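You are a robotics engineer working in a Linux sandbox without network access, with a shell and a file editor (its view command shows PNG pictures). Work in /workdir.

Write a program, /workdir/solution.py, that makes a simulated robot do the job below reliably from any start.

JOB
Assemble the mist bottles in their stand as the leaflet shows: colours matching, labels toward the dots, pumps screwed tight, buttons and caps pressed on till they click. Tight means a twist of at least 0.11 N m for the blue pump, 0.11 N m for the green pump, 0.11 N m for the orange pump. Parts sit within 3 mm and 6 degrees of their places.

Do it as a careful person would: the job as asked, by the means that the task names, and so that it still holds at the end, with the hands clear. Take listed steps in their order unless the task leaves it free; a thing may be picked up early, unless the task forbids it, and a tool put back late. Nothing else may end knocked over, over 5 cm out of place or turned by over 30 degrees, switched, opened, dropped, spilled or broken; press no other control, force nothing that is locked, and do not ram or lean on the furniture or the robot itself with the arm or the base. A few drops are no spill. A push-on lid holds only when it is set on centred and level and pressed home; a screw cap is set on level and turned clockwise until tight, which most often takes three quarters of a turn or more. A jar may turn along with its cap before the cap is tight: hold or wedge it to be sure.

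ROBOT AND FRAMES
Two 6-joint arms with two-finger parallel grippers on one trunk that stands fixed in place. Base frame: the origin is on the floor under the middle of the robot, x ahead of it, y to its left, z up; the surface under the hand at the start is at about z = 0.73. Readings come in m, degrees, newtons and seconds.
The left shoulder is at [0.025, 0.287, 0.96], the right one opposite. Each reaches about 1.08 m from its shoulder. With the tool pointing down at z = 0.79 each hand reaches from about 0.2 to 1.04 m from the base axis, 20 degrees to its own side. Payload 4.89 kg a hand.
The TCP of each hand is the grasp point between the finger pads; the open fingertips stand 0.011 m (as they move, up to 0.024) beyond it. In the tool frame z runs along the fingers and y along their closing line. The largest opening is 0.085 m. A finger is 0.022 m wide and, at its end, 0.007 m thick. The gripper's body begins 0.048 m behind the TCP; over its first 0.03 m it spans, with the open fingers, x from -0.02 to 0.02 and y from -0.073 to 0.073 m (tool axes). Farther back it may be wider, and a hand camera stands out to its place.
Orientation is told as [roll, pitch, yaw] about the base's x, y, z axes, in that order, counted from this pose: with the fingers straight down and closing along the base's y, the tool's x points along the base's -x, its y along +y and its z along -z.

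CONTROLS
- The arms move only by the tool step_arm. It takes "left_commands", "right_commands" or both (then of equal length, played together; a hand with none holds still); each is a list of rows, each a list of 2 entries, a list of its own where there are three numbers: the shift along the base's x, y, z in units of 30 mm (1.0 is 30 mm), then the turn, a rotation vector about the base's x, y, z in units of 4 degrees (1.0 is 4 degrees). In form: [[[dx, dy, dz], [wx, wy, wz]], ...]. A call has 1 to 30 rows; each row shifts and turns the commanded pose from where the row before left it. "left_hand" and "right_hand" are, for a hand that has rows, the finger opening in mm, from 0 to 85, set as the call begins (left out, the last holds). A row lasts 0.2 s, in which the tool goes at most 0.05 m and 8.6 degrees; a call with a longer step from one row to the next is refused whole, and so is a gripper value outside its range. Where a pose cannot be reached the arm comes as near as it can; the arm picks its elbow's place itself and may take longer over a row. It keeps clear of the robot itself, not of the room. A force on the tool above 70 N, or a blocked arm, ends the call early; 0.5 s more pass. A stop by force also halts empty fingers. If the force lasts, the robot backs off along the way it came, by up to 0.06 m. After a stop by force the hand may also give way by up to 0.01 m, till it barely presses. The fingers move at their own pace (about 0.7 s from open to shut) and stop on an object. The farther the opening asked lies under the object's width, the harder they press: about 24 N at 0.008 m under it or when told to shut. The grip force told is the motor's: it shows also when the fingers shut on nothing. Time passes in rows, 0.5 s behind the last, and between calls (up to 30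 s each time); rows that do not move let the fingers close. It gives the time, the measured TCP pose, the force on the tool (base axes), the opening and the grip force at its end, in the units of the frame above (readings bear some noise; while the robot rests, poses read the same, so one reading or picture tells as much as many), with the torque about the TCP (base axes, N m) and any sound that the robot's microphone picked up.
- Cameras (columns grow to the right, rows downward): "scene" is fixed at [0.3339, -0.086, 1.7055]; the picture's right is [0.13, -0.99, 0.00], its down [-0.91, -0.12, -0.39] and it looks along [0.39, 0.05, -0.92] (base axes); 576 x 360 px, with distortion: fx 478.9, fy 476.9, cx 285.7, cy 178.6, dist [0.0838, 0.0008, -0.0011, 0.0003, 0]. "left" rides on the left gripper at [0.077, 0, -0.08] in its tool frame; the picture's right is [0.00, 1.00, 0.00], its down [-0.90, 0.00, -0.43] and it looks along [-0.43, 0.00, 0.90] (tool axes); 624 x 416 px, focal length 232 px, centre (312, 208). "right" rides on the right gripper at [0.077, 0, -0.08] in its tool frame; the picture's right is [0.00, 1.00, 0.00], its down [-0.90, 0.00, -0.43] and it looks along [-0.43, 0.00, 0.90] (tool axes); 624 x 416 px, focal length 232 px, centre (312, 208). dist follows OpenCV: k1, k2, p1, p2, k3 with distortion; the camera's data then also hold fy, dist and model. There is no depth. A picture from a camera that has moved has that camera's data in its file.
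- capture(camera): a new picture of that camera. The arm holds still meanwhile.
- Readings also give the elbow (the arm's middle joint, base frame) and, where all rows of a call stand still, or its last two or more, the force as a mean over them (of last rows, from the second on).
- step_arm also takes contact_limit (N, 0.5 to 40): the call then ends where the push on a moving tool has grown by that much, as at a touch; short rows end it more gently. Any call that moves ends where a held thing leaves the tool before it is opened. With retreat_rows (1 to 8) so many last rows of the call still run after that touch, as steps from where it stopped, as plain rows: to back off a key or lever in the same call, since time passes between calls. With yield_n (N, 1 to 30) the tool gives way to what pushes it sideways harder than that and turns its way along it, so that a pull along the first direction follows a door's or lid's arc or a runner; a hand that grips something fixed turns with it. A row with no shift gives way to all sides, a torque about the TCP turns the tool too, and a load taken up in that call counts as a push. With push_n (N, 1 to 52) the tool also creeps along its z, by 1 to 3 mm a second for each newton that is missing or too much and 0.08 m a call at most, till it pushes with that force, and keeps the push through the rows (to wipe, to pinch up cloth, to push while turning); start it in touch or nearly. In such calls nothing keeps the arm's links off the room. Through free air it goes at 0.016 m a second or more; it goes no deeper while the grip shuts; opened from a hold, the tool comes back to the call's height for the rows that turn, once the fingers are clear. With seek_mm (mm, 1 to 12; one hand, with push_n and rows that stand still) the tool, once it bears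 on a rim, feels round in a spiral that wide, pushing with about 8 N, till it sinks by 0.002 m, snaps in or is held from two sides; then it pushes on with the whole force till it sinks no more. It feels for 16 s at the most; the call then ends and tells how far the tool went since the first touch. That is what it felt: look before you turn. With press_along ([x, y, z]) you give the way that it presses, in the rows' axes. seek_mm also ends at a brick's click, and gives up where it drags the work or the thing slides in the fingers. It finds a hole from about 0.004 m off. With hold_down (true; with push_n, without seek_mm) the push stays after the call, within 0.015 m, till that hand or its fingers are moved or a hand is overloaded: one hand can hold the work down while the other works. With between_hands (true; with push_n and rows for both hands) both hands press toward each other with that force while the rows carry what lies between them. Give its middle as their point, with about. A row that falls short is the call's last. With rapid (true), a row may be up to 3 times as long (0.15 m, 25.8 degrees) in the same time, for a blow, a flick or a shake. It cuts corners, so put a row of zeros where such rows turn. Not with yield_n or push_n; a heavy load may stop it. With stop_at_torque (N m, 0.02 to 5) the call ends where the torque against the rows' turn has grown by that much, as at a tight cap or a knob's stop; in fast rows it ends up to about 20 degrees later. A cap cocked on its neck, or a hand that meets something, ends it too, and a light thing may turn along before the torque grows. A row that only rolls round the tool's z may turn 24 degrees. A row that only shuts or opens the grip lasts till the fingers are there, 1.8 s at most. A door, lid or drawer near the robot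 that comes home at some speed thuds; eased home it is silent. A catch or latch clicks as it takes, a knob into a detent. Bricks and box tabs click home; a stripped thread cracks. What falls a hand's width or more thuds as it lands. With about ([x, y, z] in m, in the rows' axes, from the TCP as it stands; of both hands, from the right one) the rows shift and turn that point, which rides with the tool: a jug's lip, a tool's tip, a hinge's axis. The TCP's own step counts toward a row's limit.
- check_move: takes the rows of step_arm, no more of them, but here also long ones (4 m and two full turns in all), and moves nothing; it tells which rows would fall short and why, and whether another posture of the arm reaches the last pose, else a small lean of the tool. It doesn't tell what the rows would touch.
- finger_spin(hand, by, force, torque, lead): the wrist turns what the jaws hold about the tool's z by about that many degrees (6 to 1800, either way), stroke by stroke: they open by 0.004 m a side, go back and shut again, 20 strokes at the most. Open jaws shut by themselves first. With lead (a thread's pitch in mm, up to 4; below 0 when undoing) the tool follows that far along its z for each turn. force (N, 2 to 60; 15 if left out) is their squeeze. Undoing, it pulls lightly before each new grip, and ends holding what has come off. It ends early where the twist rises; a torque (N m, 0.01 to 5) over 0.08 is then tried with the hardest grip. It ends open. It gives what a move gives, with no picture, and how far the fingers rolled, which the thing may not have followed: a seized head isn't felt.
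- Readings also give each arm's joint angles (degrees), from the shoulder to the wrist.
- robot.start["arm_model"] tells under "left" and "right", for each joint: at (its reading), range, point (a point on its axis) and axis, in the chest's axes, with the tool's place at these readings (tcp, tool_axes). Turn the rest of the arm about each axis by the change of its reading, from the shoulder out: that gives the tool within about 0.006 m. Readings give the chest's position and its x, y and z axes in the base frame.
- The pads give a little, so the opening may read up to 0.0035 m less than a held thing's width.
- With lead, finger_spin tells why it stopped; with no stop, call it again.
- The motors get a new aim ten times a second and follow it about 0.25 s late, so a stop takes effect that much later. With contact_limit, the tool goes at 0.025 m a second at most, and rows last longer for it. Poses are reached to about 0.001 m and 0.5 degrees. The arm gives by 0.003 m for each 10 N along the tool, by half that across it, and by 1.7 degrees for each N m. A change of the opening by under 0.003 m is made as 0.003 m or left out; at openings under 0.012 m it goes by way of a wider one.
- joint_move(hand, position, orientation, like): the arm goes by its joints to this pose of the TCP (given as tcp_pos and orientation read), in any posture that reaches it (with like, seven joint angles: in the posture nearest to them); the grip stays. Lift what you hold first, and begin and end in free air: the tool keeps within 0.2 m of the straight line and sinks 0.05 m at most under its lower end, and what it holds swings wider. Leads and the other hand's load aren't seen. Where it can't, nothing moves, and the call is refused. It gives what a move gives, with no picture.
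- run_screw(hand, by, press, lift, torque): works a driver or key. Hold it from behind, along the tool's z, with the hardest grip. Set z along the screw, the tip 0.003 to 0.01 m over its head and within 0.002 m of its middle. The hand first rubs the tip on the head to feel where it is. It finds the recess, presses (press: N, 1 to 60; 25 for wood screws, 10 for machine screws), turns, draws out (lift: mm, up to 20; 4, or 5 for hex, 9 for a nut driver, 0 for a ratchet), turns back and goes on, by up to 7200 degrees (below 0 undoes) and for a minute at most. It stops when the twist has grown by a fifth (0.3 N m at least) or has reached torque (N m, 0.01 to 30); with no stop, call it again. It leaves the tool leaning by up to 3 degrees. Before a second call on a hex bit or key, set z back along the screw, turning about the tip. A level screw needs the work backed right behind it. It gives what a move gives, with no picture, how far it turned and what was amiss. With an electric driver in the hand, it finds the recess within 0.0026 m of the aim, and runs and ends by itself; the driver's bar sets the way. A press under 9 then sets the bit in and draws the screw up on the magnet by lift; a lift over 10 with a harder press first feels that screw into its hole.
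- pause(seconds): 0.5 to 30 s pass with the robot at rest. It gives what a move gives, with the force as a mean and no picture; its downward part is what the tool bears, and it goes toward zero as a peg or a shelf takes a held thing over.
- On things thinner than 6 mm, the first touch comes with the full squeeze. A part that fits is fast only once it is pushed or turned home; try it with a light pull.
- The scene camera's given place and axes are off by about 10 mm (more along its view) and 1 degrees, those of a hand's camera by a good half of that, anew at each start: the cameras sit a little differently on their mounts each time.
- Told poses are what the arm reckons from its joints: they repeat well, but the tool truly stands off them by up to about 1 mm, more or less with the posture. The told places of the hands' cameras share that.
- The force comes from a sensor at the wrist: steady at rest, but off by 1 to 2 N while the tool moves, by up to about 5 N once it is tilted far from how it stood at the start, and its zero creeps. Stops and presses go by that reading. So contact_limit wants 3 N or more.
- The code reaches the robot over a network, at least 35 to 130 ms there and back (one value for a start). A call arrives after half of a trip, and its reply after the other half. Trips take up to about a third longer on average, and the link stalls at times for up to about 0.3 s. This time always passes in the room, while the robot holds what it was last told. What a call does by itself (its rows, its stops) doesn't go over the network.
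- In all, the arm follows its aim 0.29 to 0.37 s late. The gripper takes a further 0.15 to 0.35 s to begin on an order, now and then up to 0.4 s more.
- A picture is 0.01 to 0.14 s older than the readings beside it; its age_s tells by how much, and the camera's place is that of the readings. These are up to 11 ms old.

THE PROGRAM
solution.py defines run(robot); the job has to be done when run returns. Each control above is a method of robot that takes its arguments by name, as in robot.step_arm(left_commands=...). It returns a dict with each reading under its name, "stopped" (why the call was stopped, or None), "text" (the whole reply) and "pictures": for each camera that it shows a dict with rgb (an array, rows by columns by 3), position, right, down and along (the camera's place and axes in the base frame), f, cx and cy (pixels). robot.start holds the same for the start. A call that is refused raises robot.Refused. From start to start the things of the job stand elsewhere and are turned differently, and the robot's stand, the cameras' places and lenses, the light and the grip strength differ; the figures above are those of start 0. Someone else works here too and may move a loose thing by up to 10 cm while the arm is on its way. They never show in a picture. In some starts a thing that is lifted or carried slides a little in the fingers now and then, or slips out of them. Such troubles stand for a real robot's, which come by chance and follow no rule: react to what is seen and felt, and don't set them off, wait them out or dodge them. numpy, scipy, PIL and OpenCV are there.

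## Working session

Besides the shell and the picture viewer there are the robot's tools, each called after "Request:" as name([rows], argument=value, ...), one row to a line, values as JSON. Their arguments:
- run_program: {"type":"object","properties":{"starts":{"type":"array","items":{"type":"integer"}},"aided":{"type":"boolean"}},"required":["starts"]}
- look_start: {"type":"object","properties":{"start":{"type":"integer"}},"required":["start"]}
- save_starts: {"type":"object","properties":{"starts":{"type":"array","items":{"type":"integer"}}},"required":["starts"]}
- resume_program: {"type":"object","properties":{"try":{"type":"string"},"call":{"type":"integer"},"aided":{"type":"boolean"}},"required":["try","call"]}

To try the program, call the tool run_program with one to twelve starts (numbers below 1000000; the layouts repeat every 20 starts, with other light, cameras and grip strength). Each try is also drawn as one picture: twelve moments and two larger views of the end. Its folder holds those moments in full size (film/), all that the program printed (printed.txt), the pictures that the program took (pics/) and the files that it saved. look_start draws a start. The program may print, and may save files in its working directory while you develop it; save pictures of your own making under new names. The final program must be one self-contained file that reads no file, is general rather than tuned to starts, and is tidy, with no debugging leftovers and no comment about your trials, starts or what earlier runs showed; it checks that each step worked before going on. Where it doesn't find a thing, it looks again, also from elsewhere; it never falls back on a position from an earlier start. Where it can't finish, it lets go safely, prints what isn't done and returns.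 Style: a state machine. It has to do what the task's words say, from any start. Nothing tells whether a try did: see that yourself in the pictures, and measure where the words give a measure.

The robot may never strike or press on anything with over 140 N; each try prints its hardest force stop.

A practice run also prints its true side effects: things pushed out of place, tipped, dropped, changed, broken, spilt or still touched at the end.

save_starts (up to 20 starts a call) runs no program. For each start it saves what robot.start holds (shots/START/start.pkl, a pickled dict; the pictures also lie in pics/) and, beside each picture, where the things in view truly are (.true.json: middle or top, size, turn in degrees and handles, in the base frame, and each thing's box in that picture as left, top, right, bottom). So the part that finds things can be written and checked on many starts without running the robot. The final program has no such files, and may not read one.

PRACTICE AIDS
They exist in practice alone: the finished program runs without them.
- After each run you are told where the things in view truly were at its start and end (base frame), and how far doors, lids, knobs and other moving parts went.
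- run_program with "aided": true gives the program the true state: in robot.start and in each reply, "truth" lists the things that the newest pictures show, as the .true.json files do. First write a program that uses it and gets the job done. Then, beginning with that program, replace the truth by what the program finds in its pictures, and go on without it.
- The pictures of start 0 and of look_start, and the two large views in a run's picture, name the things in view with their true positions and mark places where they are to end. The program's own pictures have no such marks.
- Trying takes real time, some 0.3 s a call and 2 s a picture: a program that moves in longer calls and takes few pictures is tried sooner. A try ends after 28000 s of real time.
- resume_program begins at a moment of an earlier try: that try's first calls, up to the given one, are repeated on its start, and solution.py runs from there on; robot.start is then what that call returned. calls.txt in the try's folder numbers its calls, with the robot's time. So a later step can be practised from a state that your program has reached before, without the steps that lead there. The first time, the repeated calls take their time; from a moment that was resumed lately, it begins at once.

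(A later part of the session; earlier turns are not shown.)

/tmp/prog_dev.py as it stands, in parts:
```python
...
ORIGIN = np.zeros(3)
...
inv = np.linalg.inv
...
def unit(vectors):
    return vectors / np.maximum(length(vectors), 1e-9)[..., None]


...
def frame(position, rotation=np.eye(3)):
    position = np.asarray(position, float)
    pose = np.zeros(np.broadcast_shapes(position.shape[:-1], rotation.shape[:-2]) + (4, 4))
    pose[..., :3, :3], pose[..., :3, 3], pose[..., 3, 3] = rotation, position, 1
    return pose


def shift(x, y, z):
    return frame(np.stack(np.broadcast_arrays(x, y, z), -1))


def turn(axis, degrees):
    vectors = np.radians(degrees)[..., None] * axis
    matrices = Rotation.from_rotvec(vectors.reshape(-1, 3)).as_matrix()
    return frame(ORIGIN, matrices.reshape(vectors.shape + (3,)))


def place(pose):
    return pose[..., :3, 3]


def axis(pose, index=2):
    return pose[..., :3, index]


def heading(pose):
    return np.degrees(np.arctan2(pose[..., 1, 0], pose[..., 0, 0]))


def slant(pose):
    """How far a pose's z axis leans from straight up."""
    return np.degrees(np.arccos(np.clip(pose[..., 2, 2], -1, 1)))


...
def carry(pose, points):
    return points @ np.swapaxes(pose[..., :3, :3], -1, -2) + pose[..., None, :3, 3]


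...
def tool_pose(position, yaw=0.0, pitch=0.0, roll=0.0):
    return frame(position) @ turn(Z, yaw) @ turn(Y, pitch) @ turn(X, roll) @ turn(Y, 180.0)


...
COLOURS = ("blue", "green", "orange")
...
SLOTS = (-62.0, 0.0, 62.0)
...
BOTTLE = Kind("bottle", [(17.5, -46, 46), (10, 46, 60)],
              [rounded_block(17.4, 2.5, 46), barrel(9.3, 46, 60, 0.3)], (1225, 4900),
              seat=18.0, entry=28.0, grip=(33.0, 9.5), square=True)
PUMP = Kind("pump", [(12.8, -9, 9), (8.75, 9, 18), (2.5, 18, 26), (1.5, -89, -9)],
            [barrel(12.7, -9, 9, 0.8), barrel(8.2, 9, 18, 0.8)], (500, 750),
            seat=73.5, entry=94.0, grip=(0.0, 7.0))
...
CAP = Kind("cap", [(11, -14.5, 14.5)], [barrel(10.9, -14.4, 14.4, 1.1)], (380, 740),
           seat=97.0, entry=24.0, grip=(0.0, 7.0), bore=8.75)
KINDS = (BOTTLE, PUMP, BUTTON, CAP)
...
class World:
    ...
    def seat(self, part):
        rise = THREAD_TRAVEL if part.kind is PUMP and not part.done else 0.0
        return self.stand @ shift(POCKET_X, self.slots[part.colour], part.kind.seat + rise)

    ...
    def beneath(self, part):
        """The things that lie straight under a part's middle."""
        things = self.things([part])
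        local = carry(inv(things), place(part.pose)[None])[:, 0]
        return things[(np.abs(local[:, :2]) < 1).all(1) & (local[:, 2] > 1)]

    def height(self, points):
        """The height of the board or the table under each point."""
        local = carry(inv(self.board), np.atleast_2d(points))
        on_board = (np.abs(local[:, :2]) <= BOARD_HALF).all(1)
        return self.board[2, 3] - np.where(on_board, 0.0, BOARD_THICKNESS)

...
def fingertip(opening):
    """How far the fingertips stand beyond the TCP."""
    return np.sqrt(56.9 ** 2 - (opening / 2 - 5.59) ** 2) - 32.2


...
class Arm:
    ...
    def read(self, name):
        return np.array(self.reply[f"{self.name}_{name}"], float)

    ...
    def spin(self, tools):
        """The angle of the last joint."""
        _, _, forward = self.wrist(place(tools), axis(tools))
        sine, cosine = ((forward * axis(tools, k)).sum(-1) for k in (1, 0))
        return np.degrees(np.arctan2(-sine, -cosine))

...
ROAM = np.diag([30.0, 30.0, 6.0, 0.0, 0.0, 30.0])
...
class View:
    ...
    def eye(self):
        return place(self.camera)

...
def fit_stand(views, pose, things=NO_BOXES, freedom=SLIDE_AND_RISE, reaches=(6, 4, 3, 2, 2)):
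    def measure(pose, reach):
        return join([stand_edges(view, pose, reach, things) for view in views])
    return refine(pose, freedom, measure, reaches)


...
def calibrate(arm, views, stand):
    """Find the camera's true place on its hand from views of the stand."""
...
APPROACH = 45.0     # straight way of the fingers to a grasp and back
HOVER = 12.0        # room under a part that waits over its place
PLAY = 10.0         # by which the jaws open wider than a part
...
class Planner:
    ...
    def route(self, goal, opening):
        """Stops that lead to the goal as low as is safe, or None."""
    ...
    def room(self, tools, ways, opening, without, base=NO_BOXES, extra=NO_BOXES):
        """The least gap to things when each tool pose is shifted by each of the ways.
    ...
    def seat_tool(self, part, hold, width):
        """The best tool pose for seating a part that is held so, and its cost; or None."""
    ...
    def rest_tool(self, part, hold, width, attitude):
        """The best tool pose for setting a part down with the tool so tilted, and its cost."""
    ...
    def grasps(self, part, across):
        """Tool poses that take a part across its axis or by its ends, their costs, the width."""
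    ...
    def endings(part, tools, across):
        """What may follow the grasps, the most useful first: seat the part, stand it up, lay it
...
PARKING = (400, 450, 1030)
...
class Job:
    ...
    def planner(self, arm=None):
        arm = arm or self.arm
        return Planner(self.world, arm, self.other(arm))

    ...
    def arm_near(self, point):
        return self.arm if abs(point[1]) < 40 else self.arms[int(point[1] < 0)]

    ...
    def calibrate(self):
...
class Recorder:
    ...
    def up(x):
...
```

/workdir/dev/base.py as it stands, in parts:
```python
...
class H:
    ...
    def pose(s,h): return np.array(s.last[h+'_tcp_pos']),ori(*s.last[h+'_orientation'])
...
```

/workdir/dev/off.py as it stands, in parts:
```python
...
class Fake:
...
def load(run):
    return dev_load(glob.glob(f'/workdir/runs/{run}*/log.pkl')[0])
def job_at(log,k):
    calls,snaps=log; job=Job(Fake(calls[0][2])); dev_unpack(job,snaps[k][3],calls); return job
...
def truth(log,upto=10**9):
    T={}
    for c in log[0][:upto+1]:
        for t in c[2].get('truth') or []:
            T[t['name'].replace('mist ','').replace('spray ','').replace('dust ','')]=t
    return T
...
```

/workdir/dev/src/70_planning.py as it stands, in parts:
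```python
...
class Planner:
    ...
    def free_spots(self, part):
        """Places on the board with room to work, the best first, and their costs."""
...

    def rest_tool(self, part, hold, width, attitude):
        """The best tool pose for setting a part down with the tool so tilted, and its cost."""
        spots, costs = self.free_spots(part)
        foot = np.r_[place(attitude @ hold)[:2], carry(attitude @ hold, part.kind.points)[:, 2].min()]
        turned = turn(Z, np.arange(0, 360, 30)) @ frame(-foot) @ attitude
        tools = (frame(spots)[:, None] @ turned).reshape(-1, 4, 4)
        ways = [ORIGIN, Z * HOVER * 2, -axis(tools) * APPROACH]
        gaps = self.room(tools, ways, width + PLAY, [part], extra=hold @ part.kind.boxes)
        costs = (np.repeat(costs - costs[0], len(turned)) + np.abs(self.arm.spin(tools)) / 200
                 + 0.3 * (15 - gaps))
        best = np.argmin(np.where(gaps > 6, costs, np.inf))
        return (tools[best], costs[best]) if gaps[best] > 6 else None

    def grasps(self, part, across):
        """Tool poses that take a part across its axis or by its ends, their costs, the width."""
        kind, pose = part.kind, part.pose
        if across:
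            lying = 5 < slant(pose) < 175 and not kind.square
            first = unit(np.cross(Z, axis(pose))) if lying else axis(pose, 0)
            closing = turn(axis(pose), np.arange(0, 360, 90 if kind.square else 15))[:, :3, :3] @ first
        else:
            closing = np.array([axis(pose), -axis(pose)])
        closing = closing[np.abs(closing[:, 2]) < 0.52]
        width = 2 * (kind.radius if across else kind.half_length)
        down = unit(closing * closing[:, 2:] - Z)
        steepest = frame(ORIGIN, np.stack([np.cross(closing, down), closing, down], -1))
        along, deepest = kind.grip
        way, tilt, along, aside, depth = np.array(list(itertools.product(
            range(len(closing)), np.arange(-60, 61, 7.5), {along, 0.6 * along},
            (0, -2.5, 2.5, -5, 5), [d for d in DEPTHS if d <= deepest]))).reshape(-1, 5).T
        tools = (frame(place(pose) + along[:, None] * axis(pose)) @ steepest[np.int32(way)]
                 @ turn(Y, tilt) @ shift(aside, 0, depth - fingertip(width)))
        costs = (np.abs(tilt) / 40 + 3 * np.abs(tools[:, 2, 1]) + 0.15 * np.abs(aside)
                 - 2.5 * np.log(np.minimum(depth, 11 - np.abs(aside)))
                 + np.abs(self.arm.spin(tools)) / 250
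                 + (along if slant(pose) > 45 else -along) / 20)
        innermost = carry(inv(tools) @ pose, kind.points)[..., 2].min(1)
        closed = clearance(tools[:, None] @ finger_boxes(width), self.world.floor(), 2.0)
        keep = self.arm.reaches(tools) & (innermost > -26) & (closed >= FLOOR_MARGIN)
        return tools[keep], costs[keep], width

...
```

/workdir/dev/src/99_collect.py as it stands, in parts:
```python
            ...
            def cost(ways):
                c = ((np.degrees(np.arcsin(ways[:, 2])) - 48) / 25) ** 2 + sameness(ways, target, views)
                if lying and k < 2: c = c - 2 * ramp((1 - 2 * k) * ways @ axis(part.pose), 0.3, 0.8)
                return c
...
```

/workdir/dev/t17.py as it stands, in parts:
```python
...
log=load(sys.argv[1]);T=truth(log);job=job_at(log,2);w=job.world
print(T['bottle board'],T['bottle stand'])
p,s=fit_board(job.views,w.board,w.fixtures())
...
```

View /workdir/dev/m.png

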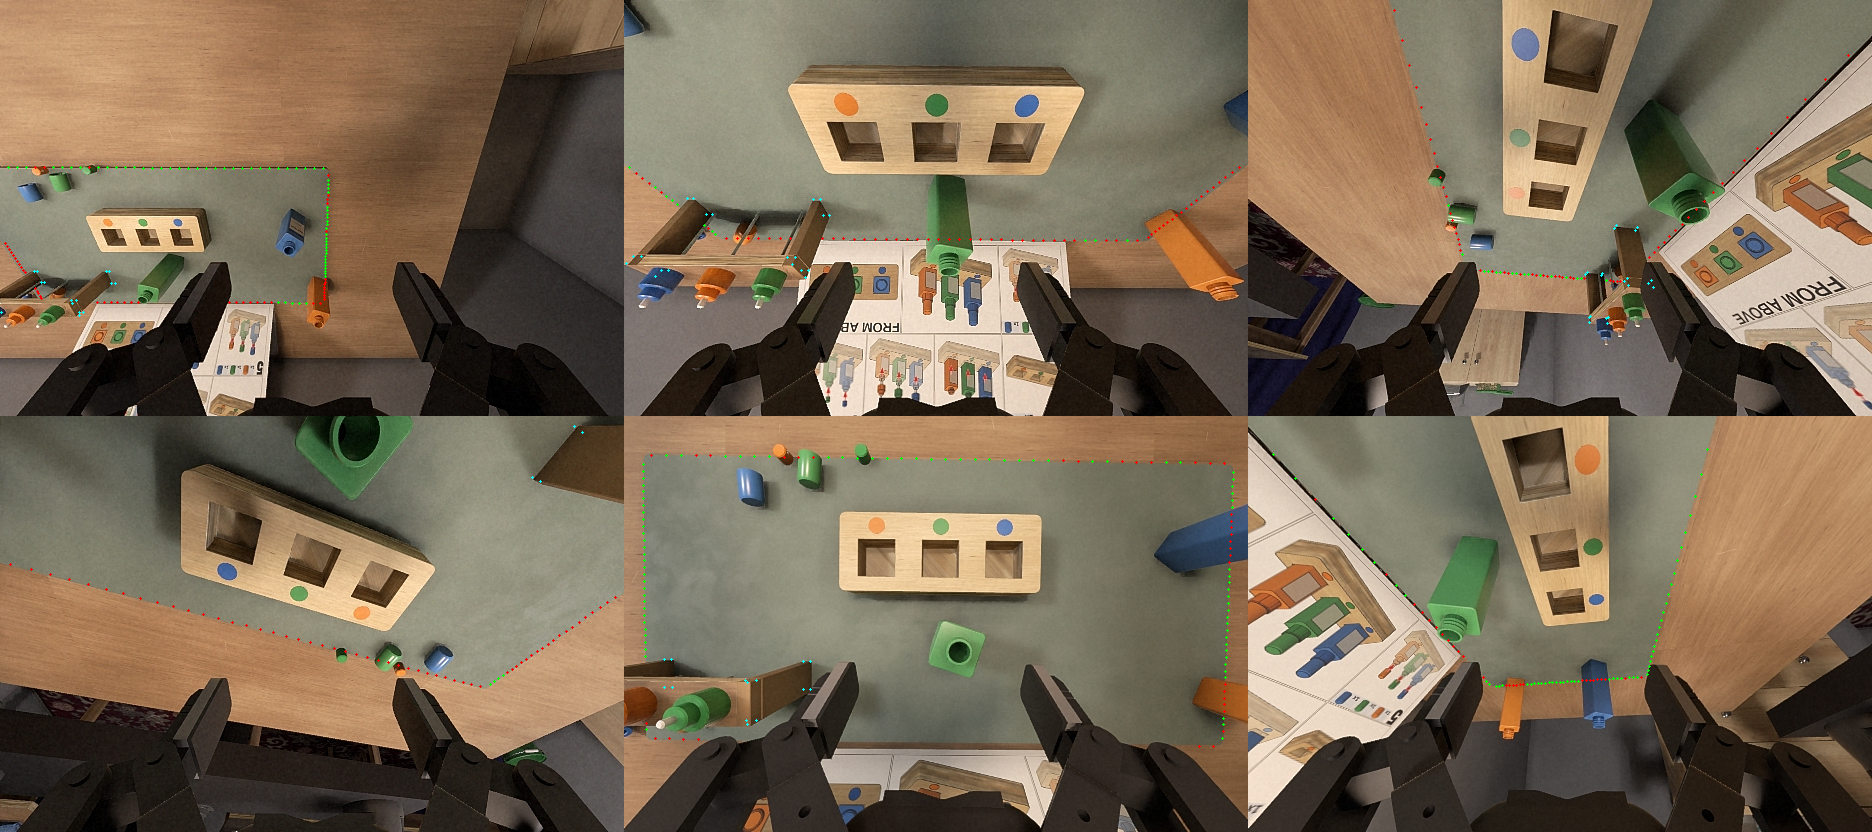

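```bash
cd /workdir/dev; cat > t18.py <<'E'
from off import *
for run in sys.argv[1:]:
    log=load(run);T=truth(log);job=job_at(log,2);w=job.world
    st=1000*np.array(T['bottle stand']['centre'])
    for arm in job.arms:
        vs=[v for v in job.views if v.arm is arm]
        for name,views in(('near',vs[1:]),('all',vs)):
            arm.mount=np.eye(4); s,b=calibrate(arm,views,w.stand)
            res=[]
            for v in vs:
                f,_=fit_stand([v],s,freedom=ROAM); res.append(np.r_[place(f)-place(s),heading(f)-heading(s)])
            print(run,arm.name,name,(place(s)-st)[:2],s[2,3].round(1),heading(s).round(2),round(b,2),place(arm.mount),Rotation.from_matrix(arm.mount[:3,:3]).as_rotvec(degrees=True),'res far',res[0],'rms',np.sqrt(np.mean(np.square(res[1:]),0)))
E
python t18.py 011_start2 011_start9 011_start16 011_start4
```

```text
011_start2 left near [-0.55  0.92] 777.9 0.22 0.92 [-0.17  7.3  -0.53] [-0.33 -0.5   0.42] res far [0.17 1.71 1.1  0.08] rms [0.07 0.07 0.13 0.03]
011_start2 left all [-0.55  0.96] 777.8 0.06 0.86 [-0.    7.16 -0.55] [-0.36 -0.59  0.55] res far [-0.63  1.35  1.41  0.09] rms [0.08 0.07 0.13 0.02]
011_start2 right near [ 0.96 -0.06] 777.0 0.28 0.89 [-0.64 -8.96 -9.39] [ 0.01 -0.28 -0.01] res far [-2.15 -0.16  1.89 -0.06] rms [0.13 0.11 0.16 0.01]
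011_start2 right all [ 0.94 -0.05] 777.0 -0.04 0.87 [-0.29 -9.02 -9.36] [ 0.   -0.43  0.25] res far [-1.03 -0.95  1.79 -0.04] rms [0.14 0.13 0.17 0.02]
011_start9 left near [ 0.47 -0.56] 778.2 -0.02 0.92 [ 5.19 -4.61 -2.7 ] [ 0.29 -0.06 -0.61] res far [-0.74  0.13  0.88 -0.01] rms [0.07 0.08 0.16 0.05]
011_start9 left all [ 0.46 -0.57] 778.2 0.05 0.92 [ 5.04 -4.58 -2.7 ] [ 0.3  -0.01 -0.66] res far [-0.45  0.39  0.68 -0.02] rms [0.07 0.08 0.16 0.05]
011_start9 right near [0.45 0.91] 776.4 -0.17 0.85 [ 5.84 -7.45  8.98] [-0.18 -0.8   0.11] res far [-0.25 -2.02  2.4   0.05] rms [0.15 0.1  0.26 0.06]
011_start9 right all [0.42 0.88] 776.5 -0.0 0.84 [ 6.01 -7.26  8.94] [-0.14 -0.79 -0.07] res far [-0.92 -1.35  1.54  0.09] rms [0.16 0.12 0.26 0.06]
011_start16 left near [ 0.11 -0.68] 778.3 -0.56 0.89 [ 0.29 -3.4  -4.96] [ 0.65 -0.12  0.28] res far [-3.51 -1.22  2.96  0.17] rms [0.15 0.12 0.14 0.05]
011_start16 left all [ 0.08 -0.8 ] 778.5 -0.02 0.89 [-0.75 -2.91 -4.98] [ 0.76  0.29 -0.11] res far [-0.44  0.47  0.66  0.06] rms [0.2  0.13 0.1  0.05]
011_start16 right near [0.88 0.02] 776.2 -0.68 0.9 [-1.84  1.3  -3.79] [-0.64 -0.34 -0.23] res far [ 2.   -2.48  0.03  0.11] rms [0.13 0.12 0.26 0.04]
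011_start16 right all [ 0.89 -0.01] 776.2 -0.04 0.86 [-2.43  1.24 -3.79] [-0.66 -0.01 -0.76] res far [-0.24 -0.39  0.49  0.07] rms [0.12 0.21 0.26 0.03]
011_start4 left near [1.42 0.34] 777.5 0.28 0.92 [-2.66 -1.63  4.15] [0.78 0.24 0.06] res far [ 0.37  1.49  0.45 -0.04] rms [0.08 0.06 0.19 0.02]
011_start4 left all [1.41 0.37] 777.4 0.04 0.88 [-2.4  -1.78  4.15] [0.75 0.1  0.26] res far [-0.45  0.65  0.85 -0.01] rms [0.08 0.11 0.18 0.02]
011_start4 right near [-0.65  0.08] 777.5 0.26 0.91 [ -1.8   -5.48 -10.59] [-0.53 -0.25  0.61] res far [-1.85  0.26  0.29  0.04] rms [0.06 0.06 0.15 0.03]
011_start4 right all [-0.63  0.12] 777.4 0.01 0.89 [ -1.74  -5.75 -10.56] [-0.58 -0.33  0.84] res far [-0.56 -0.65  0.75  0.03] rms [0.05 0.07 0.17 0.02]
```

```bash
cd /workdir/dev; cat > t19.py <<'E'
from off import *
for run in sys.argv[1:]:
    log=load(run);T=truth(log)
    for k,s in enumerate(log[1]):
        if s[1]!='LOOK': continue
        job=job_at(log,k);p=job.part;t=T[p.name]
        if t['tilt']>5 or p.kind is BOTTLE: print(run,p.name,t['yaw'],t['tilt'],t['size'],'axis heading %.0f'%np.degrees(np.arctan2(p.pose[1,2],p.pose[0,2])),'x heading %.0f'%heading(p.pose),(place(p.pose)-1000*np.array(t['centre'])),[x for x in t if x not in('name','centre','size','yaw','tilt')])
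E
python t19.py 011_start2 011_start9 011_start4; python - <<'E'
import json
for t in json.load(open('/workdir/shots/9/pics/000_scene.true.json'))['things'][:6]: print(t)
E
```

```text
011_start2 green cap 160.0 90 [0.022, 0.022, 0.029] axis heading 71 x heading 71 [ 1.27  0.19 -1.12] ['foot_top_z']
011_start2 green button -169.0 90 [0.014, 0.014, 0.014] axis heading 100 x heading 100 [ 0.79 -0.43 -1.2 ] ['foot_top_z']
011_start2 orange cap -176.0 90 [0.022, 0.022, 0.029] axis heading 31 x heading 31 [-58.56  17.18  86.39] ['foot_top_z']
011_start2 blue cap -123.0 90 [0.022, 0.022, 0.029] axis heading 148 x heading 148 [ 0.49 -0.68 -0.83] ['foot_top_z']
011_start2 green bottle 125.0 0 [0.035, 0.035, 0.106] axis heading 125 x heading 125 [ 25.38  19.94 -36.31] ['foot_top_z']
011_start2 orange bottle 92.0 0 [0.035, 0.035, 0.106] axis heading 0 x heading 14 [-0.95  1.86 -8.38] ['foot_top_z']
011_start2 blue bottle 121.0 0 [0.035, 0.035, 0.106] axis heading 0 x heading 30 [-1.33  1.71 -9.23] ['foot_top_z']
011_start9 green button 147.0 180 [0.014, 0.014, 0.014] axis heading 0 x heading 16 [ 1.04  1.12 -1.03] ['foot_top_z']
011_start9 green cap 21.0 62 [0.022, 0.022, 0.029] axis heading 66 x heading 66 [ 0.67 -3.53 -5.74] ['foot_top_z']
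011_start9 orange cap -130.0 90 [0.022, 0.022, 0.029] axis heading -40 x heading -40 [ 1.43  0.04 -1.13] ['foot_top_z']
011_start9 blue cap 165.0 90 [0.022, 0.022, 0.029] axis heading 75 x heading 75 [ 0.45  0.8  -1.24] ['foot_top_z']
011_start9 green bottle -169.0 0 [0.035, 0.035, 0.106] axis heading 0 x heading 10 [-0.19  1.38 -9.72] ['foot_top_z']
011_start9 orange bottle 101.0 90 [0.035, 0.035, 0.106] axis heading -169 x heading -169 [ 7.42  0.07 -0.33] ['foot_top_z']
011_start9 blue bottle -103.0 0 [0.035, 0.035, 0.106] axis heading 0 x heading -6 [ 0.12  0.18 -8.82] ['foot_top_z']
011_start4 orange cap -109.0 90 [0.022, 0.022, 0.029] axis heading -19 x heading -19 [ 1.6   1.94 -0.28] ['foot_top_z']
011_start4 green bottle -21.0 0 [0.035, 0.035, 0.106] axis heading 0 x heading 66 [ 0.67  1.83 -8.7 ] ['foot_top_z']
011_start4 orange bottle 83.0 90 [0.035, 0.035, 0.106] axis heading 174 x heading 174 [ 8.36 -0.56 -0.82] ['foot_top_z']
011_start4 blue bottle 167.0 0 [0.035, 0.035, 0.106] axis heading 0 x heading 69 [ 0.78  0.95 -8.6 ] ['foot_top_z']
{'name': 'blue mist bottle', 'centre': [0.656, 0.341, 0.795], 'size': [0.035, 0.035, 0.106], 'yaw': -103.0, 'tilt': 0, 'foot_top_z': [0.742, 0.848], 'box': [166, 95, 195, 126]}
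{'name': 'green mist bottle', 'centre': [0.731, -0.004, 0.795], 'size': [0.035, 0.035, 0.106], 'yaw': -169.0, 'tilt': 0, 'foot_top_z': [0.742, 0.848], 'box': [321, 141, 344, 175]}
{'name': 'orange mist bottle', 'centre': [0.428, 0.18, 0.747], 'size': [0.035, 0.035, 0.106], 'yaw': 101.0, 'tilt': 90, 'foot_top_z': [0.73, 0.765], 'box': [166, 208, 202, 260]}
{'name': 'blue pump', 'centre': [0.75, -0.23, 0.807], 'size': [0.026, 0.026, 0.115], 'yaw': -90.0, 'tilt': 0, 'foot_top_z': [0.75, 0.865], 'box': [425, 191, 446, 210]}
{'name': 'blue spray button', 'centre': [0.515, -0.262, 0.749], 'size': [0.014, 0.014, 0.014], 'yaw': 39.0, 'tilt': 0, 'foot_top_z': [0.742, 0.756], 'box': [383, 309, 391, 318]}
{'name': 'blue dust cap', 'centre': [0.635, -0.08, 0.753], 'size': [0.022, 0.022, 0.029], 'yaw': 165.0, 'tilt': 90, 'foot_top_z': [0.74, 0.766], 'box': [330, 209, 347, 225]}
```

```bash
cd /workdir/dev; cat > t20.py <<'E'
from off import *
import json,time
def layout(s):
    T={}
    for cam in ['scene','left','right']:
        for t in json.load(open(f'/workdir/shots/{s}/pics/000_{cam}.true.json'))['things']: T[t['name'].replace('mist ','').replace('spray ','').replace('dust ','')]=t
    job=Job(Fake(pickle.load(open(f'/workdir/shots/{s}/start.pkl','rb'))));w=job.world
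    w.board=frame(np.r_[1000*np.array(T['bottle board']['centre'][:2]),742]);w.stand=w.board@shift(-46,0,36);w.slots=dict(zip(COLOURS,SLOTS));w.surveyed=True
    for p in w.parts:
        t=T[p.name];p.pose=frame(1000*np.array(t['centre']))@turn(Z,float(t['yaw']))@turn(X,-float(t['tilt']))@turn(Z,90.)@shift(0,0,{BOTTLE:-7,PUMP:31.5}.get(p.kind,0))
        if t['tilt']%90==0 and p.kind is not PUMP:
            p.pose[2,3]=w.height(place(p.pose))[0]+(p.kind.radius if t['tilt']==90 else p.kind.half_length)
        p.last_place=place(p.pose)
    for a in job.arms: a.aim=tool_pose(np.multiply(PARKING,(1,a.side,1)))
    return job
def desc(tool):
    return 'tilt %.0f spinhd %.0f'%(180-slant(tool),heading(tool))
if __name__=='__main__':
  for s in map(int,sys.argv[1:]):
    job=layout(s);w=job.world;out=[]
    for kind in KINDS:
        due=[p for p in w.parts if p.kind is kind]
        for rounds in range(9):
            if not due: break
            p=due.pop(0);arm=job.arm_near(place(p.pose));job.arm=arm;pl=job.planner();t0=time.time();o=''
            for n in range(4):
                plan=pl.plan(p)
                if plan is None: o+=' NOPLAN';due.append(p);break
                tool=p.pose@inv(plan.hold);pre=tool@shift(0,0,-APPROACH);arm.aim=tool_pose(np.multiply(PARKING,(1,arm.side,1)))
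                ok=pl.route(pre,plan.width+PLAY) is not None
                gap=pl.room(tool[None],[ORIGIN,-axis(tool)*20],plan.width+PLAY,[p],w.beneath(p))[0]
                o+=' [t%.0f d%.1f x%.1f g%.0f%s%s'%(180-slant(tool),fingertip(plan.width)-plan.hold[2,3],plan.hold[0,3],gap,'' if plan.width==2*p.kind.radius else ' ends','' if ok else ' NOROUTE')
                arm.aim=tool@shift(0,0,-plan.draw);arm.load,arm.hold=p,plan.hold;p.pose=None
                if plan.attitude is None:
                    t=pl.seat_tool(p,plan.hold,plan.width)[0];ok=pl.route(shift(0,0,p.kind.entry+HOVER)@t,plan.width) is not None
                    o+=' seat hd%.0f%s]'%(heading(t),'' if ok else ' NOROUTE');p.mounted=p.done=True;p.pose=w.seat(p);arm.load=None;break
                t=pl.rest_tool(p,plan.hold,plan.width,plan.attitude)[0];ok=pl.route(shift(0,0,HOVER*2)@t,plan.width) is not None
                q=t@plan.hold;sl=slant(q);o+=' rest t%.0f sl%.0f @%s%s]'%(180-slant(t),sl,(place(q)-place(w.board))[:2].round(),'' if ok else ' NOROUTE');arm.load=None
                goal=round(sl/90)*90;ax=unit(np.cross(Z,axis(q))+1e-6*X);p.pose=frame(place(q))@turn(ax,goal-sl)@frame(ORIGIN,q[:3,:3]);p.pose[2,3]=742+(p.kind.radius if goal==90 else p.kind.half_length);p.last_place=place(p.pose)
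            if n or time.time()-t0>3 or 'NO' in o or '-v' in sys.argv[0]: print(s,p.name,arm.name[0],'%.1fs'%(time.time()-t0),o,flush=True)
E
time python t20.py 0 2 4 9
```

```text
Traceback (most recent call last):
  File "/workdir/dev/t20.py", line 27, in <module>
    plan=pl.plan(p)
  File "/tmp/prog_dev.py", line 1084, in plan
    for extra, attitudes in self.endings(part, tools, across) if len(tools) else ():
                            ^^^^^^^^^^^^^^^^^^^^^^^^^^^^^^^^^^^^^^^^^^^^^^^^^^^^^^^
  File "/tmp/prog_dev.py", line 1074, in endings
    for goal in [0] * across + [90] * (across and lean > 105):
                               ~~~~~^~~~~~~~~~~~~~~~~~~~~~~~~
TypeError: can't multiply sequence by non-int of type 'numpy.bool'

real	0m5.384s
user	0m4.582s
sys	0m0.765s
```

```bash
cd /workdir/dev; sed -i 's/for goal in \[0\] \* across + \[90\] \* (across and lean > 105):/for goal in () if not across else (0, 90) if lean > 105 else (0,):/' src/70_planning.py; time python t20.py 0 2 4 9
```

```text
0 blue cap r 1.7s  [t60 d7.0 x-5.0 g10 rest t30 sl0 @[ -20. -180.]] [t0 d7.0 x-0.0 g15 seat hd-165]
0 green cap r 1.2s  [t30 d4.5 x0.0 g15 rest t60 sl0 @[-120. -260.]] [t0 d7.0 x0.0 g15 seat hd-165]
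0 orange cap r 1.2s  [t60 d7.0 x-5.0 g10 rest t30 sl0 @[ -40. -280.]] [t0 d7.0 x0.0 g15 seat hd-165]
2 green button r 2.8s  [t60 d1.5 x-5.0 g15 rest t18 sl12 @[-120. -280.]] [t0 d4.5 x0.0 g15 seat hd-165]
2 orange button r 1.7s  [t15 d4.5 x-5.0 g3 rest t15 sl0 @[-120. -280.]] [t0 d4.5 x0.0 g15 seat hd-165]
2 blue cap r 1.3s  [t45 d4.5 x-2.5 g15 rest t45 sl0 @[-100. -180.]] [t0 d7.0 x0.0 g15 seat hd-165]
2 green cap r 1.3s  [t60 d7.0 x-5.0 g15 rest t30 sl0 @[ -40. -240.]] [t0 d7.0 x0.0 g15 seat hd-165]
2 orange cap r 2.9s  [t15 d4.5 x2.5 g3 rest t15 sl90 @[ -20. -240.]] [t0 d7.0 x-0.0 g15 rest t0 sl90 @[ -20. -240.]] [t0 d7.0 x-0.0 g15 rest t0 sl90 @[ -20. -240.]] [t0 d7.0 x-0.0 g15 rest t0 sl90 @[ -20. -240.]]
4 orange bottle l 2.9s  [t0 d9.5 x-19.8 g15 rest t0 sl90 @[-120.  200.]] [t0 d9.5 x-19.8 g15 rest t0 sl90 @[-120.  200.]] [t0 d9.5 x-19.8 g15 rest t0 sl90 @[-120.  200.]] [t0 d9.5 x-19.8 g15 rest t0 sl90 @[-120.  200.]]
4 blue cap r 1.7s  [t60 d7.0 x-5.0 g15 rest t30 sl0 @[-120. -280.]] [t0 d7.0 x0.0 g15 seat hd-165]
4 green cap r 3.5s  [t52 d4.5 x0.0 g14 rest t38 sl90 @[ -80. -280.]] [t38 d4.5 x-2.5 g15 rest t53 sl0 @[ -80. -280.]] [t0 d7.0 x0.0 g15 seat hd-165]
4 orange cap r 3.6s  [t8 d7.0 x-0.0 g15 rest t8 sl90 @[ -20. -240.]] [t0 d7.0 x-0.0 g15 rest t0 sl90 @[ -20. -240.]] [t0 d7.0 x0.0 g15 rest t0 sl90 @[ -20. -240.]] [t0 d7.0 x0.0 g15 rest t0 sl90 @[ -20. -240.]]
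9 orange bottle l 3.7s  [t0 d9.5 x-19.8 g15 rest t0 sl90 @[-120.  180.]] [t0 d9.5 x-19.8 g15 rest t0 sl90 @[-120.  180.]] [t0 d9.5 x-19.8 g15 rest t0 sl90 @[-120.  180.]] [t0 d9.5 x-19.8 g15 rest t0 sl90 @[-120.  180.]]
9 green button r 5.3s  [t8 d3.0 x-5.0 g15 rest t58 sl114 @[-120. -220.]] [t7 d3.0 x-5.0 g15 rest t59 sl24 @[-120. -220.]] [t0 d4.5 x0.0 g15 seat hd-165]
9 blue cap r 12.6s  [t45 d4.5 x-2.5 g14 rest t45 sl0 @[ -40. -180.]] [t0 d7.0 x-0.0 g15 rest t0 sl0 @[ -40. -180.]] [t0 d7.0 x0.0 g15 rest t0 sl0 @[ -40. -180.]] [t0 d7.0 x0.0 g15 rest t0 sl0 @[ -40. -180.]]
9 green cap r 13.2s  [t15 d4.5 x2.5 g15 rest t54 sl0 @[-120. -220.]] [t0 d7.0 x-0.0 g15 rest t0 sl0 @[-120. -220.]] [t0 d7.0 x0.0 g15 rest t0 sl0 @[-120. -220.]] [t0 d7.0 x0.0 g15 rest t0 sl0 @[-120. -220.]]
9 orange cap r 12.3s  [t38 d4.5 x-2.5 g9 rest t52 sl0 @[ -20. -280.]] [t0 d7.0 x0.0 g15 rest t0 sl0 @[ -20. -280.]] [t0 d7.0 x0.0 g15 rest t0 sl0 @[ -20. -280.]] [t0 d7.0 x0.0 g15 rest t0 sl0 @[ -20. -280.]]
real	1m29.581s
user	1m22.633s
sys	0m3.008s
```

```bash
cd /workdir/dev; cat > t21.py <<'E'
from t20 import *
job=layout(4);w=job.world
p=[q for q in w.parts if q.name=='orange bottle'][0];job.arm=job.arms[0];pl=job.planner()
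print(p.pose)
for pose in (p.pose,frame(place(w.board)+(-120,200,17.5),p.pose[:3,:3])):
    p.pose=pose
    tools,costs,width=pl.grasps(p,True)
    holds=inv(tools)@p.pose;bend = np.degrees(np.arctan2(holds[:, 0, 2], -holds[:, 2, 2]))
    print(len(tools),np.unique(bend.round()))
    for extra,att in pl.endings(p,tools,True):
        print(np.isfinite(extra).sum(),None if att is None else att.shape)
        if att is not None and np.isfinite(extra).any():
            u=np.isfinite(extra[0]);g=pl.room(tools[u],[-axis(tools[u])*b for b in(0,45)],45,[p],w.beneath(p));print((g>2.5).sum())
            k=np.nonzero(u)[0][g.argmax()];print(bend[k],slant(att[0,k]@holds[k]),pl.rest_tool(p,holds[k],35,att[0,k]))
E
python t21.py
```

```text
[[ -0.    -0.12  -0.99 418.95]
 [  0.    -0.99   0.12 243.15]
 [ -1.    -0.     0.   747.5 ]
 [  0.     0.     0.     1.  ]]
151 [ 90.  97. 105. 112. 120.]
0 None
0 (1, 151, 4, 4)
151 (1, 151, 4, 4)
151
89.99999999999999 89.99999999999999 (array([[ -0.92,  -0.39,  -0.  , 646.77],
       [ -0.39,   0.92,   0.  , 242.26],
       [  0.  ,   0.  ,  -1.  , 781.25],
       [  0.  ,   0.  ,   0.  ,   1.  ]]), np.float64(0.13612936687622512))
344 [ 60.  67.  75.  82.  90.  97. 105. 112. 120.]
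0 None
9 (1, 344, 4, 4)
0
59.99999999999999 0.0 (array([[ -0.43,  -0.5 ,  -0.75, 675.45],
       [ -0.25,   0.87,  -0.43, 256.04],
       [  0.87,   0.  ,  -0.5 , 814.77],
       [  0.  ,   0.  ,   0.  ,   1.  ]]), np.float64(0.06445494380972264))
344 (1, 344, 4, 4)
147
67.49999999999999 89.99999999999999 (array([[ -0.74,   0.6 ,   0.31, 656.55],
       [  0.56,   0.8 ,  -0.23, 351.44],
       [ -0.38,   0.  ,  -0.92, 778.73],
       [  0.  ,   0.  ,   0.  ,   1.  ]]), np.float64(0.3533842034673508))
```

```bash
cd /workdir/dev; python - <<'E'
p='src/70_planning.py'; s=open(p).read()
old=s[s.index('    def rest_tool'):s.index('    def grasps')]
new='''    def can_go_on(self, part, rests):
        """For poses in which a part might be left, whether the hand could then stand it up."""
        fingers = -unit(axis(rests) + 1.01 * Z)
        closing = unit(np.cross(Z, axis(rests) + 0.01 * axis(rests, 0)))
        closing = unit(np.cross(fingers, np.cross(closing, fingers)))
        tools = frame(place(rests) + part.kind.grip[0] * axis(rests) - 27 * fingers,
                      np.stack([np.cross(closing, fingers), closing, fingers], -1))
        return np.any([self.room(tools @ turn(Z, spin), [ORIGIN, -fingers * APPROACH],
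                                 2 * part.kind.radius + PLAY, [part]) > 8 for spin in (0.0, 180.0)], 0)

    def rest_tool(self, part, hold, width, attitude):
        """The best tool pose for setting a part down with the tool so tilted, and its cost."""
        spots, costs = self.free_spots(part)
        rest = attitude @ hold
        foot = np.r_[place(rest)[:2], carry(rest, part.kind.points)[:, 2].min()]
        turned = turn(Z, np.arange(0, 360, 30)) @ frame(-foot) @ attitude
        tools = (frame(spots)[:, None] @ turned).reshape(-1, 4, 4)
        ways = [ORIGIN, Z * HOVER * 2, -axis(tools) * APPROACH]
        gaps = self.room(tools, ways, width + PLAY, [part], extra=hold @ part.kind.boxes)
        costs = (np.repeat(costs - costs[0], len(turned)) + np.abs(self.arm.spin(tools)) / 200
                 + 0.3 * (15 - gaps))
        tools, costs = tools[gaps > 6], costs[gaps > 6]
        if not len(tools):
            return None
        costs += 5 * ~self.can_go_on(part, tools @ hold)
        return tools[costs.argmin()], costs.min()

'''
s=s.replace(old,new); open(p,'w').write(s)
E
time python t20.py 2 4 9
```

```text
2 green button r 2.1s  [t60 d1.5 x-5.0 g15 rest t18 sl12 @[-120. -280.]] [t0 d4.5 x0.0 g15 seat hd-165]
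2 orange button r 1.7s  [t15 d4.5 x-5.0 g3 rest t15 sl0 @[-120. -280.]] [t0 d4.5 x0.0 g15 seat hd-165]
2 blue cap r 1.1s  [t45 d4.5 x-2.5 g15 rest t45 sl0 @[-100. -180.]] [t0 d7.0 x0.0 g15 seat hd-165]
2 green cap r 1.2s  [t60 d7.0 x-5.0 g15 rest t30 sl0 @[ -40. -240.]] [t0 d7.0 x0.0 g15 seat hd-165]
2 orange cap r 2.7s  [t15 d4.5 x-2.5 g3 rest t15 sl90 @[ -20. -280.]] [t60 d7.0 x-5.0 g15 rest t30 sl0 @[ -20. -280.]] [t0 d7.0 x0.0 g15 seat hd-165]
4 orange bottle l 2.0s  [t0 d9.5 x-19.8 g15 rest t0 sl90 @[-120.  200.]] [t53 d-6.2 x-12.1 g15 rest t37 sl0 @[-120.  200.]] [t0 d-23.5 x0.0 g15 seat hd90]
4 blue cap r 1.6s  [t60 d7.0 x-5.0 g15 rest t30 sl0 @[-120. -280.]] [t0 d7.0 x0.0 g15 seat hd-165]
4 green cap r 3.7s  [t60 d4.5 x-0.0 g15 rest t30 sl90 @[-120. -280.]] [t38 d4.5 x-2.5 g15 rest t53 sl0 @[ -80. -280.]] [t0 d7.0 x0.0 g15 seat hd-165]
4 orange cap r 1.9s  [t8 d7.0 x-0.0 g15 rest t8 sl90 @[-100. -200.]] [t38 d4.5 x-2.5 g15 rest t52 sl0 @[-100. -200.]] [t0 d7.0 x0.0 g15 seat hd-165]
9 orange bottle l 2.2s  [t0 d9.5 x-19.8 g15 rest t0 sl90 @[-80. 180.]] [t53 d-6.2 x-12.1 g15 rest t37 sl0 @[-80. 180.]] [t0 d-23.5 x0.0 g15 seat hd90]
9 orange pump r 0.7s  NOPLAN
9 orange pump r 0.8s  NOPLAN
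9 orange pump r 1.3s  NOPLAN
9 orange pump r 0.8s  NOPLAN
9 orange pump r 0.8s  NOPLAN
9 orange pump r 1.1s  NOPLAN
9 orange pump r 0.7s  NOPLAN
9 green button r 5.3s  [t8 d3.0 x-5.0 g15 rest t58 sl114 @[-120. -220.]] [t7 d3.0 x-5.0 g15 rest t59 sl24 @[-120. -220.]] [t0 d4.5 x0.0 g15 seat hd-165]
9 blue cap r 12.4s  [t45 d4.5 x-2.5 g14 rest t45 sl0 @[ -40. -180.]] [t0 d7.0 x-0.0 g15 rest t0 sl0 @[ -40. -180.]] [t0 d7.0 x0.0 g15 rest t0 sl0 @[ -40. -180.]] [t0 d7.0 x0.0 g15 rest t0 sl0 @[ -40. -180.]]
9 green cap r 10.8s  [t15 d4.5 x2.5 g15 rest t54 sl0 @[-120. -220.]] [t0 d7.0 x-0.0 g15 rest t0 sl0 @[-120. -220.]] [t0 d7.0 x0.0 g15 rest t0 sl0 @[-120. -220.]] [t0 d7.0 x0.0 g15 rest t0 sl0 @[-120. -220.]]
9 orange cap r 10.7s  [t38 d4.5 x-2.5 g9 rest t52 sl0 @[ -20. -280.]] [t0 d7.0 x0.0 g15 rest t0 sl0 @[ -20. -280.]] [t0 d7.0 x0.0 g15 rest t0 sl0 @[ -20. -280.]] [t0 d7.0 x0.0 g15 rest t0 sl0 @[ -20. -280.]]
real	1m15.479s
user	1m12.421s
sys	0m2.709s
```

```bash
cd /workdir/dev; python - <<'E'
s=open('t20.py').read()
s=s.replace("            for n in range(4):\n","            for a in job.arms: a.aim=tool_pose(np.multiply(PARKING,(1,a.side,1)))\n            for n in range(4):\n")
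s=s.replace("if n or time.time()-t0>3 or","if n>(p.kind is CAP) or time.time()-t0>4 or")
open('t20.py','w').write(s)
E
(python t20.py 0 1 3 5 6 7 8 9 10 > /tmp/a.txt &  python t20.py 11 12 13 14 15 16 17 18 19 > /tmp/b.txt; wait); cat /tmp/a.txt /tmp/b.txt
```

```text
1 blue button r 1.3s  [t15 d3.0 x0.0 g7 rest t15 sl0 @[ -60. -280.]] [t0 d4.5 x0.0 g15 seat hd-165]
3 green cap r 2.8s  [t30 d4.5 x-2.5 g12 rest t60 sl90 @[ -60. -280.]] [t30 d4.5 x0.0 g15 rest t60 sl0 @[ -60. -280.]] [t0 d7.0 x0.0 g15 seat hd-165]
3 orange cap r 2.7s  [t0 d7.0 x0.0 g15 rest t0 sl90 @[-120. -220.]] [t45 d4.5 x2.5 g15 rest t45 sl0 @[-120. -220.]] [t0 d7.0 x-0.0 g15 seat hd-165]
5 orange bottle l 2.7s  [t0 d9.5 x-19.8 g15 rest t0 sl90 @[  0. 280.]] [t38 d-2.6 x-15.7 g15 rest t52 sl0 @[  0. 280.]] [t0 d-23.5 x0.0 g15 seat hd90]
6 green cap r 3.9s  [t60 d4.5 x0.0 g15 rest t30 sl90 @[-100. -240.]] [t38 d4.5 x-2.5 g15 rest t53 sl0 @[-100. -240.]] [t0 d7.0 x0.0 g15 seat hd-165]
7 blue cap r 0.4s  NOPLAN
7 green cap r 0.3s  NOPLAN
7 blue cap r 0.4s  NOPLAN
7 green cap r 0.3s  NOPLAN
7 blue cap r 0.4s  NOPLAN
7 green cap r 0.3s  NOPLAN
7 blue cap r 0.5s  NOPLAN
7 green cap r 0.3s  NOPLAN
8 green cap r 2.5s  [t8 d7.0 x-0.0 g15 rest t8 sl90 @[-100. -280.]] [t45 d4.5 x-2.5 g15 rest t45 sl0 @[-100. -240.]] [t0 d7.0 x0.0 g15 seat hd-165]
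9 orange bottle l 2.7s  [t0 d9.5 x-19.8 g15 rest t0 sl90 @[-80. 180.]] [t53 d-6.2 x-12.1 g15 rest t37 sl0 @[-80. 180.]] [t0 d-23.5 x0.0 g15 seat hd90]
9 green button r 4.5s  [t8 d3.0 x-5.0 g15 rest t58 sl114 @[-120. -220.]] [t7 d3.0 x-5.0 g15 rest t59 sl24 @[-120. -220.]] [t0 d4.5 x0.0 g15 seat hd-165]
10 orange cap r 2.4s  [t15 d3.0 x-0.0 g15 rest t15 sl90 @[-120. -220.]] [t45 d4.5 x-2.5 g15 rest t45 sl0 @[ -80. -220.]] [t0 d7.0 x0.0 g15 seat hd-165]
11 green cap r 2.2s  [t15 d3.0 x0.0 g15 rest t15 sl90 @[-100. -280.]] [t38 d4.5 x-2.5 g15 rest t53 sl0 @[-100. -280.]] [t0 d7.0 x0.0 g15 seat hd-165]
12 blue cap r 2.1s  [t0 d7.0 x-0.0 g14 rest t0 sl90 @[ -20. -200.]] [t38 d4.5 x2.5 g15 rest t52 sl0 @[ -20. -200.]] [t0 d7.0 x0.0 g15 seat hd-165]
13 orange button r 1.4s  [t15 d3.0 x0.0 g13 rest t15 sl0 @[-120.  180.]] [t0 d4.5 x-0.0 g15 seat hd-165]
13 orange cap r 2.7s  [t21 d3.0 x-5.0 g7 rest t21 sl90 @[ -20. -260.]] [t38 d4.5 x2.5 g15 rest t52 sl0 @[ -60. -260.]] [t0 d7.0 x0.0 g15 seat hd-165]
14 green button r 1.9s  [t15 d4.5 x5.0 g11 rest t15 sl0 @[ -40. -180.]] [t0 d4.5 x-0.0 g15 seat hd-165]
14 blue cap r 2.6s  [t15 d4.5 x-5.0 g5 rest t15 sl90 @[-120. -180.]] [t38 d4.5 x-2.5 g15 rest t53 sl0 @[-120. -180.]] [t0 d7.0 x0.0 g15 seat hd-165]
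14 green cap r 2.7s  [t15 d7.0 x-0.0 g10 ends rest t15 sl90 @[ -60. -260.]] [t60 d7.0 x-5.0 g10 rest t30 sl0 @[ -60. -260.]] [t0 d7.0 x0.0 g15 seat hd-165]
16 blue button r 6.1s  [t11 d4.5 x0.0 g15 rest t22 sl114 @[ -20. -280.]] [t8 d3.0 x-5.0 g15 rest t58 sl24 @[ -20. -280.]] [t0 d4.5 x0.0 g15 seat hd-165]
16 orange cap r 2.6s  [t21 d1.5 x2.5 g5 rest t21 sl90 @[-100. -260.]] [t38 d4.5 x-2.5 g15 rest t53 sl0 @[-100. -260.]] [t0 d7.0 x0.0 g15 seat hd-165]
17 orange cap r 2.8s  [t0 d7.0 x-0.0 g15 rest t0 sl90 @[-120. -280.]] [t30 d4.5 x-0.0 g15 rest t60 sl0 @[-120. -280.]] [t0 d7.0 x0.0 g15 seat hd-165]
18 orange button r 3.2s  [t8 d3.0 x-5.0 g14 rest t58 sl24 @[-120. -220.]] [t0 d4.5 x-0.0 g15 seat hd-165]
18 blue cap r 2.7s  [t17 d3.0 x0.0 g5 rest t17 sl90 @[ -20. -220.]] [t45 d4.5 x2.5 g15 rest t45 sl0 @[-100. -220.]] [t0 d7.0 x-0.0 g15 seat hd-165]
19 blue bottle l 1.4s  [t30 d-0.4 x-17.1 g15 rest t60 sl0 @[-40. 280.]] [t0 d-23.5 x0.0 g15 seat hd90]
19 orange button r 3.7s  [t15 d1.5 x2.5 g15 rest t51 sl24 @[ -40. -280.]] [t0 d4.5 x0.0 g15 seat hd-165]
19 green cap l 2.4s  [t15 d3.0 x-5.0 g3 rest t15 sl90 @[-60. 180.]] [t38 d4.5 x-2.5 g15 rest t53 sl0 @[-60. 180.]] [t0 d7.0 x0.0 g15 seat hd165]
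19 orange cap r 2.2s  [t15 d4.5 x0.0 g3 rest t15 sl90 @[ -20. -280.]] [t45 d4.5 x2.5 g15 rest t45 sl0 @[ -60. -280.]] [t0 d7.0 x0.0 g15 seat hd-165]
```

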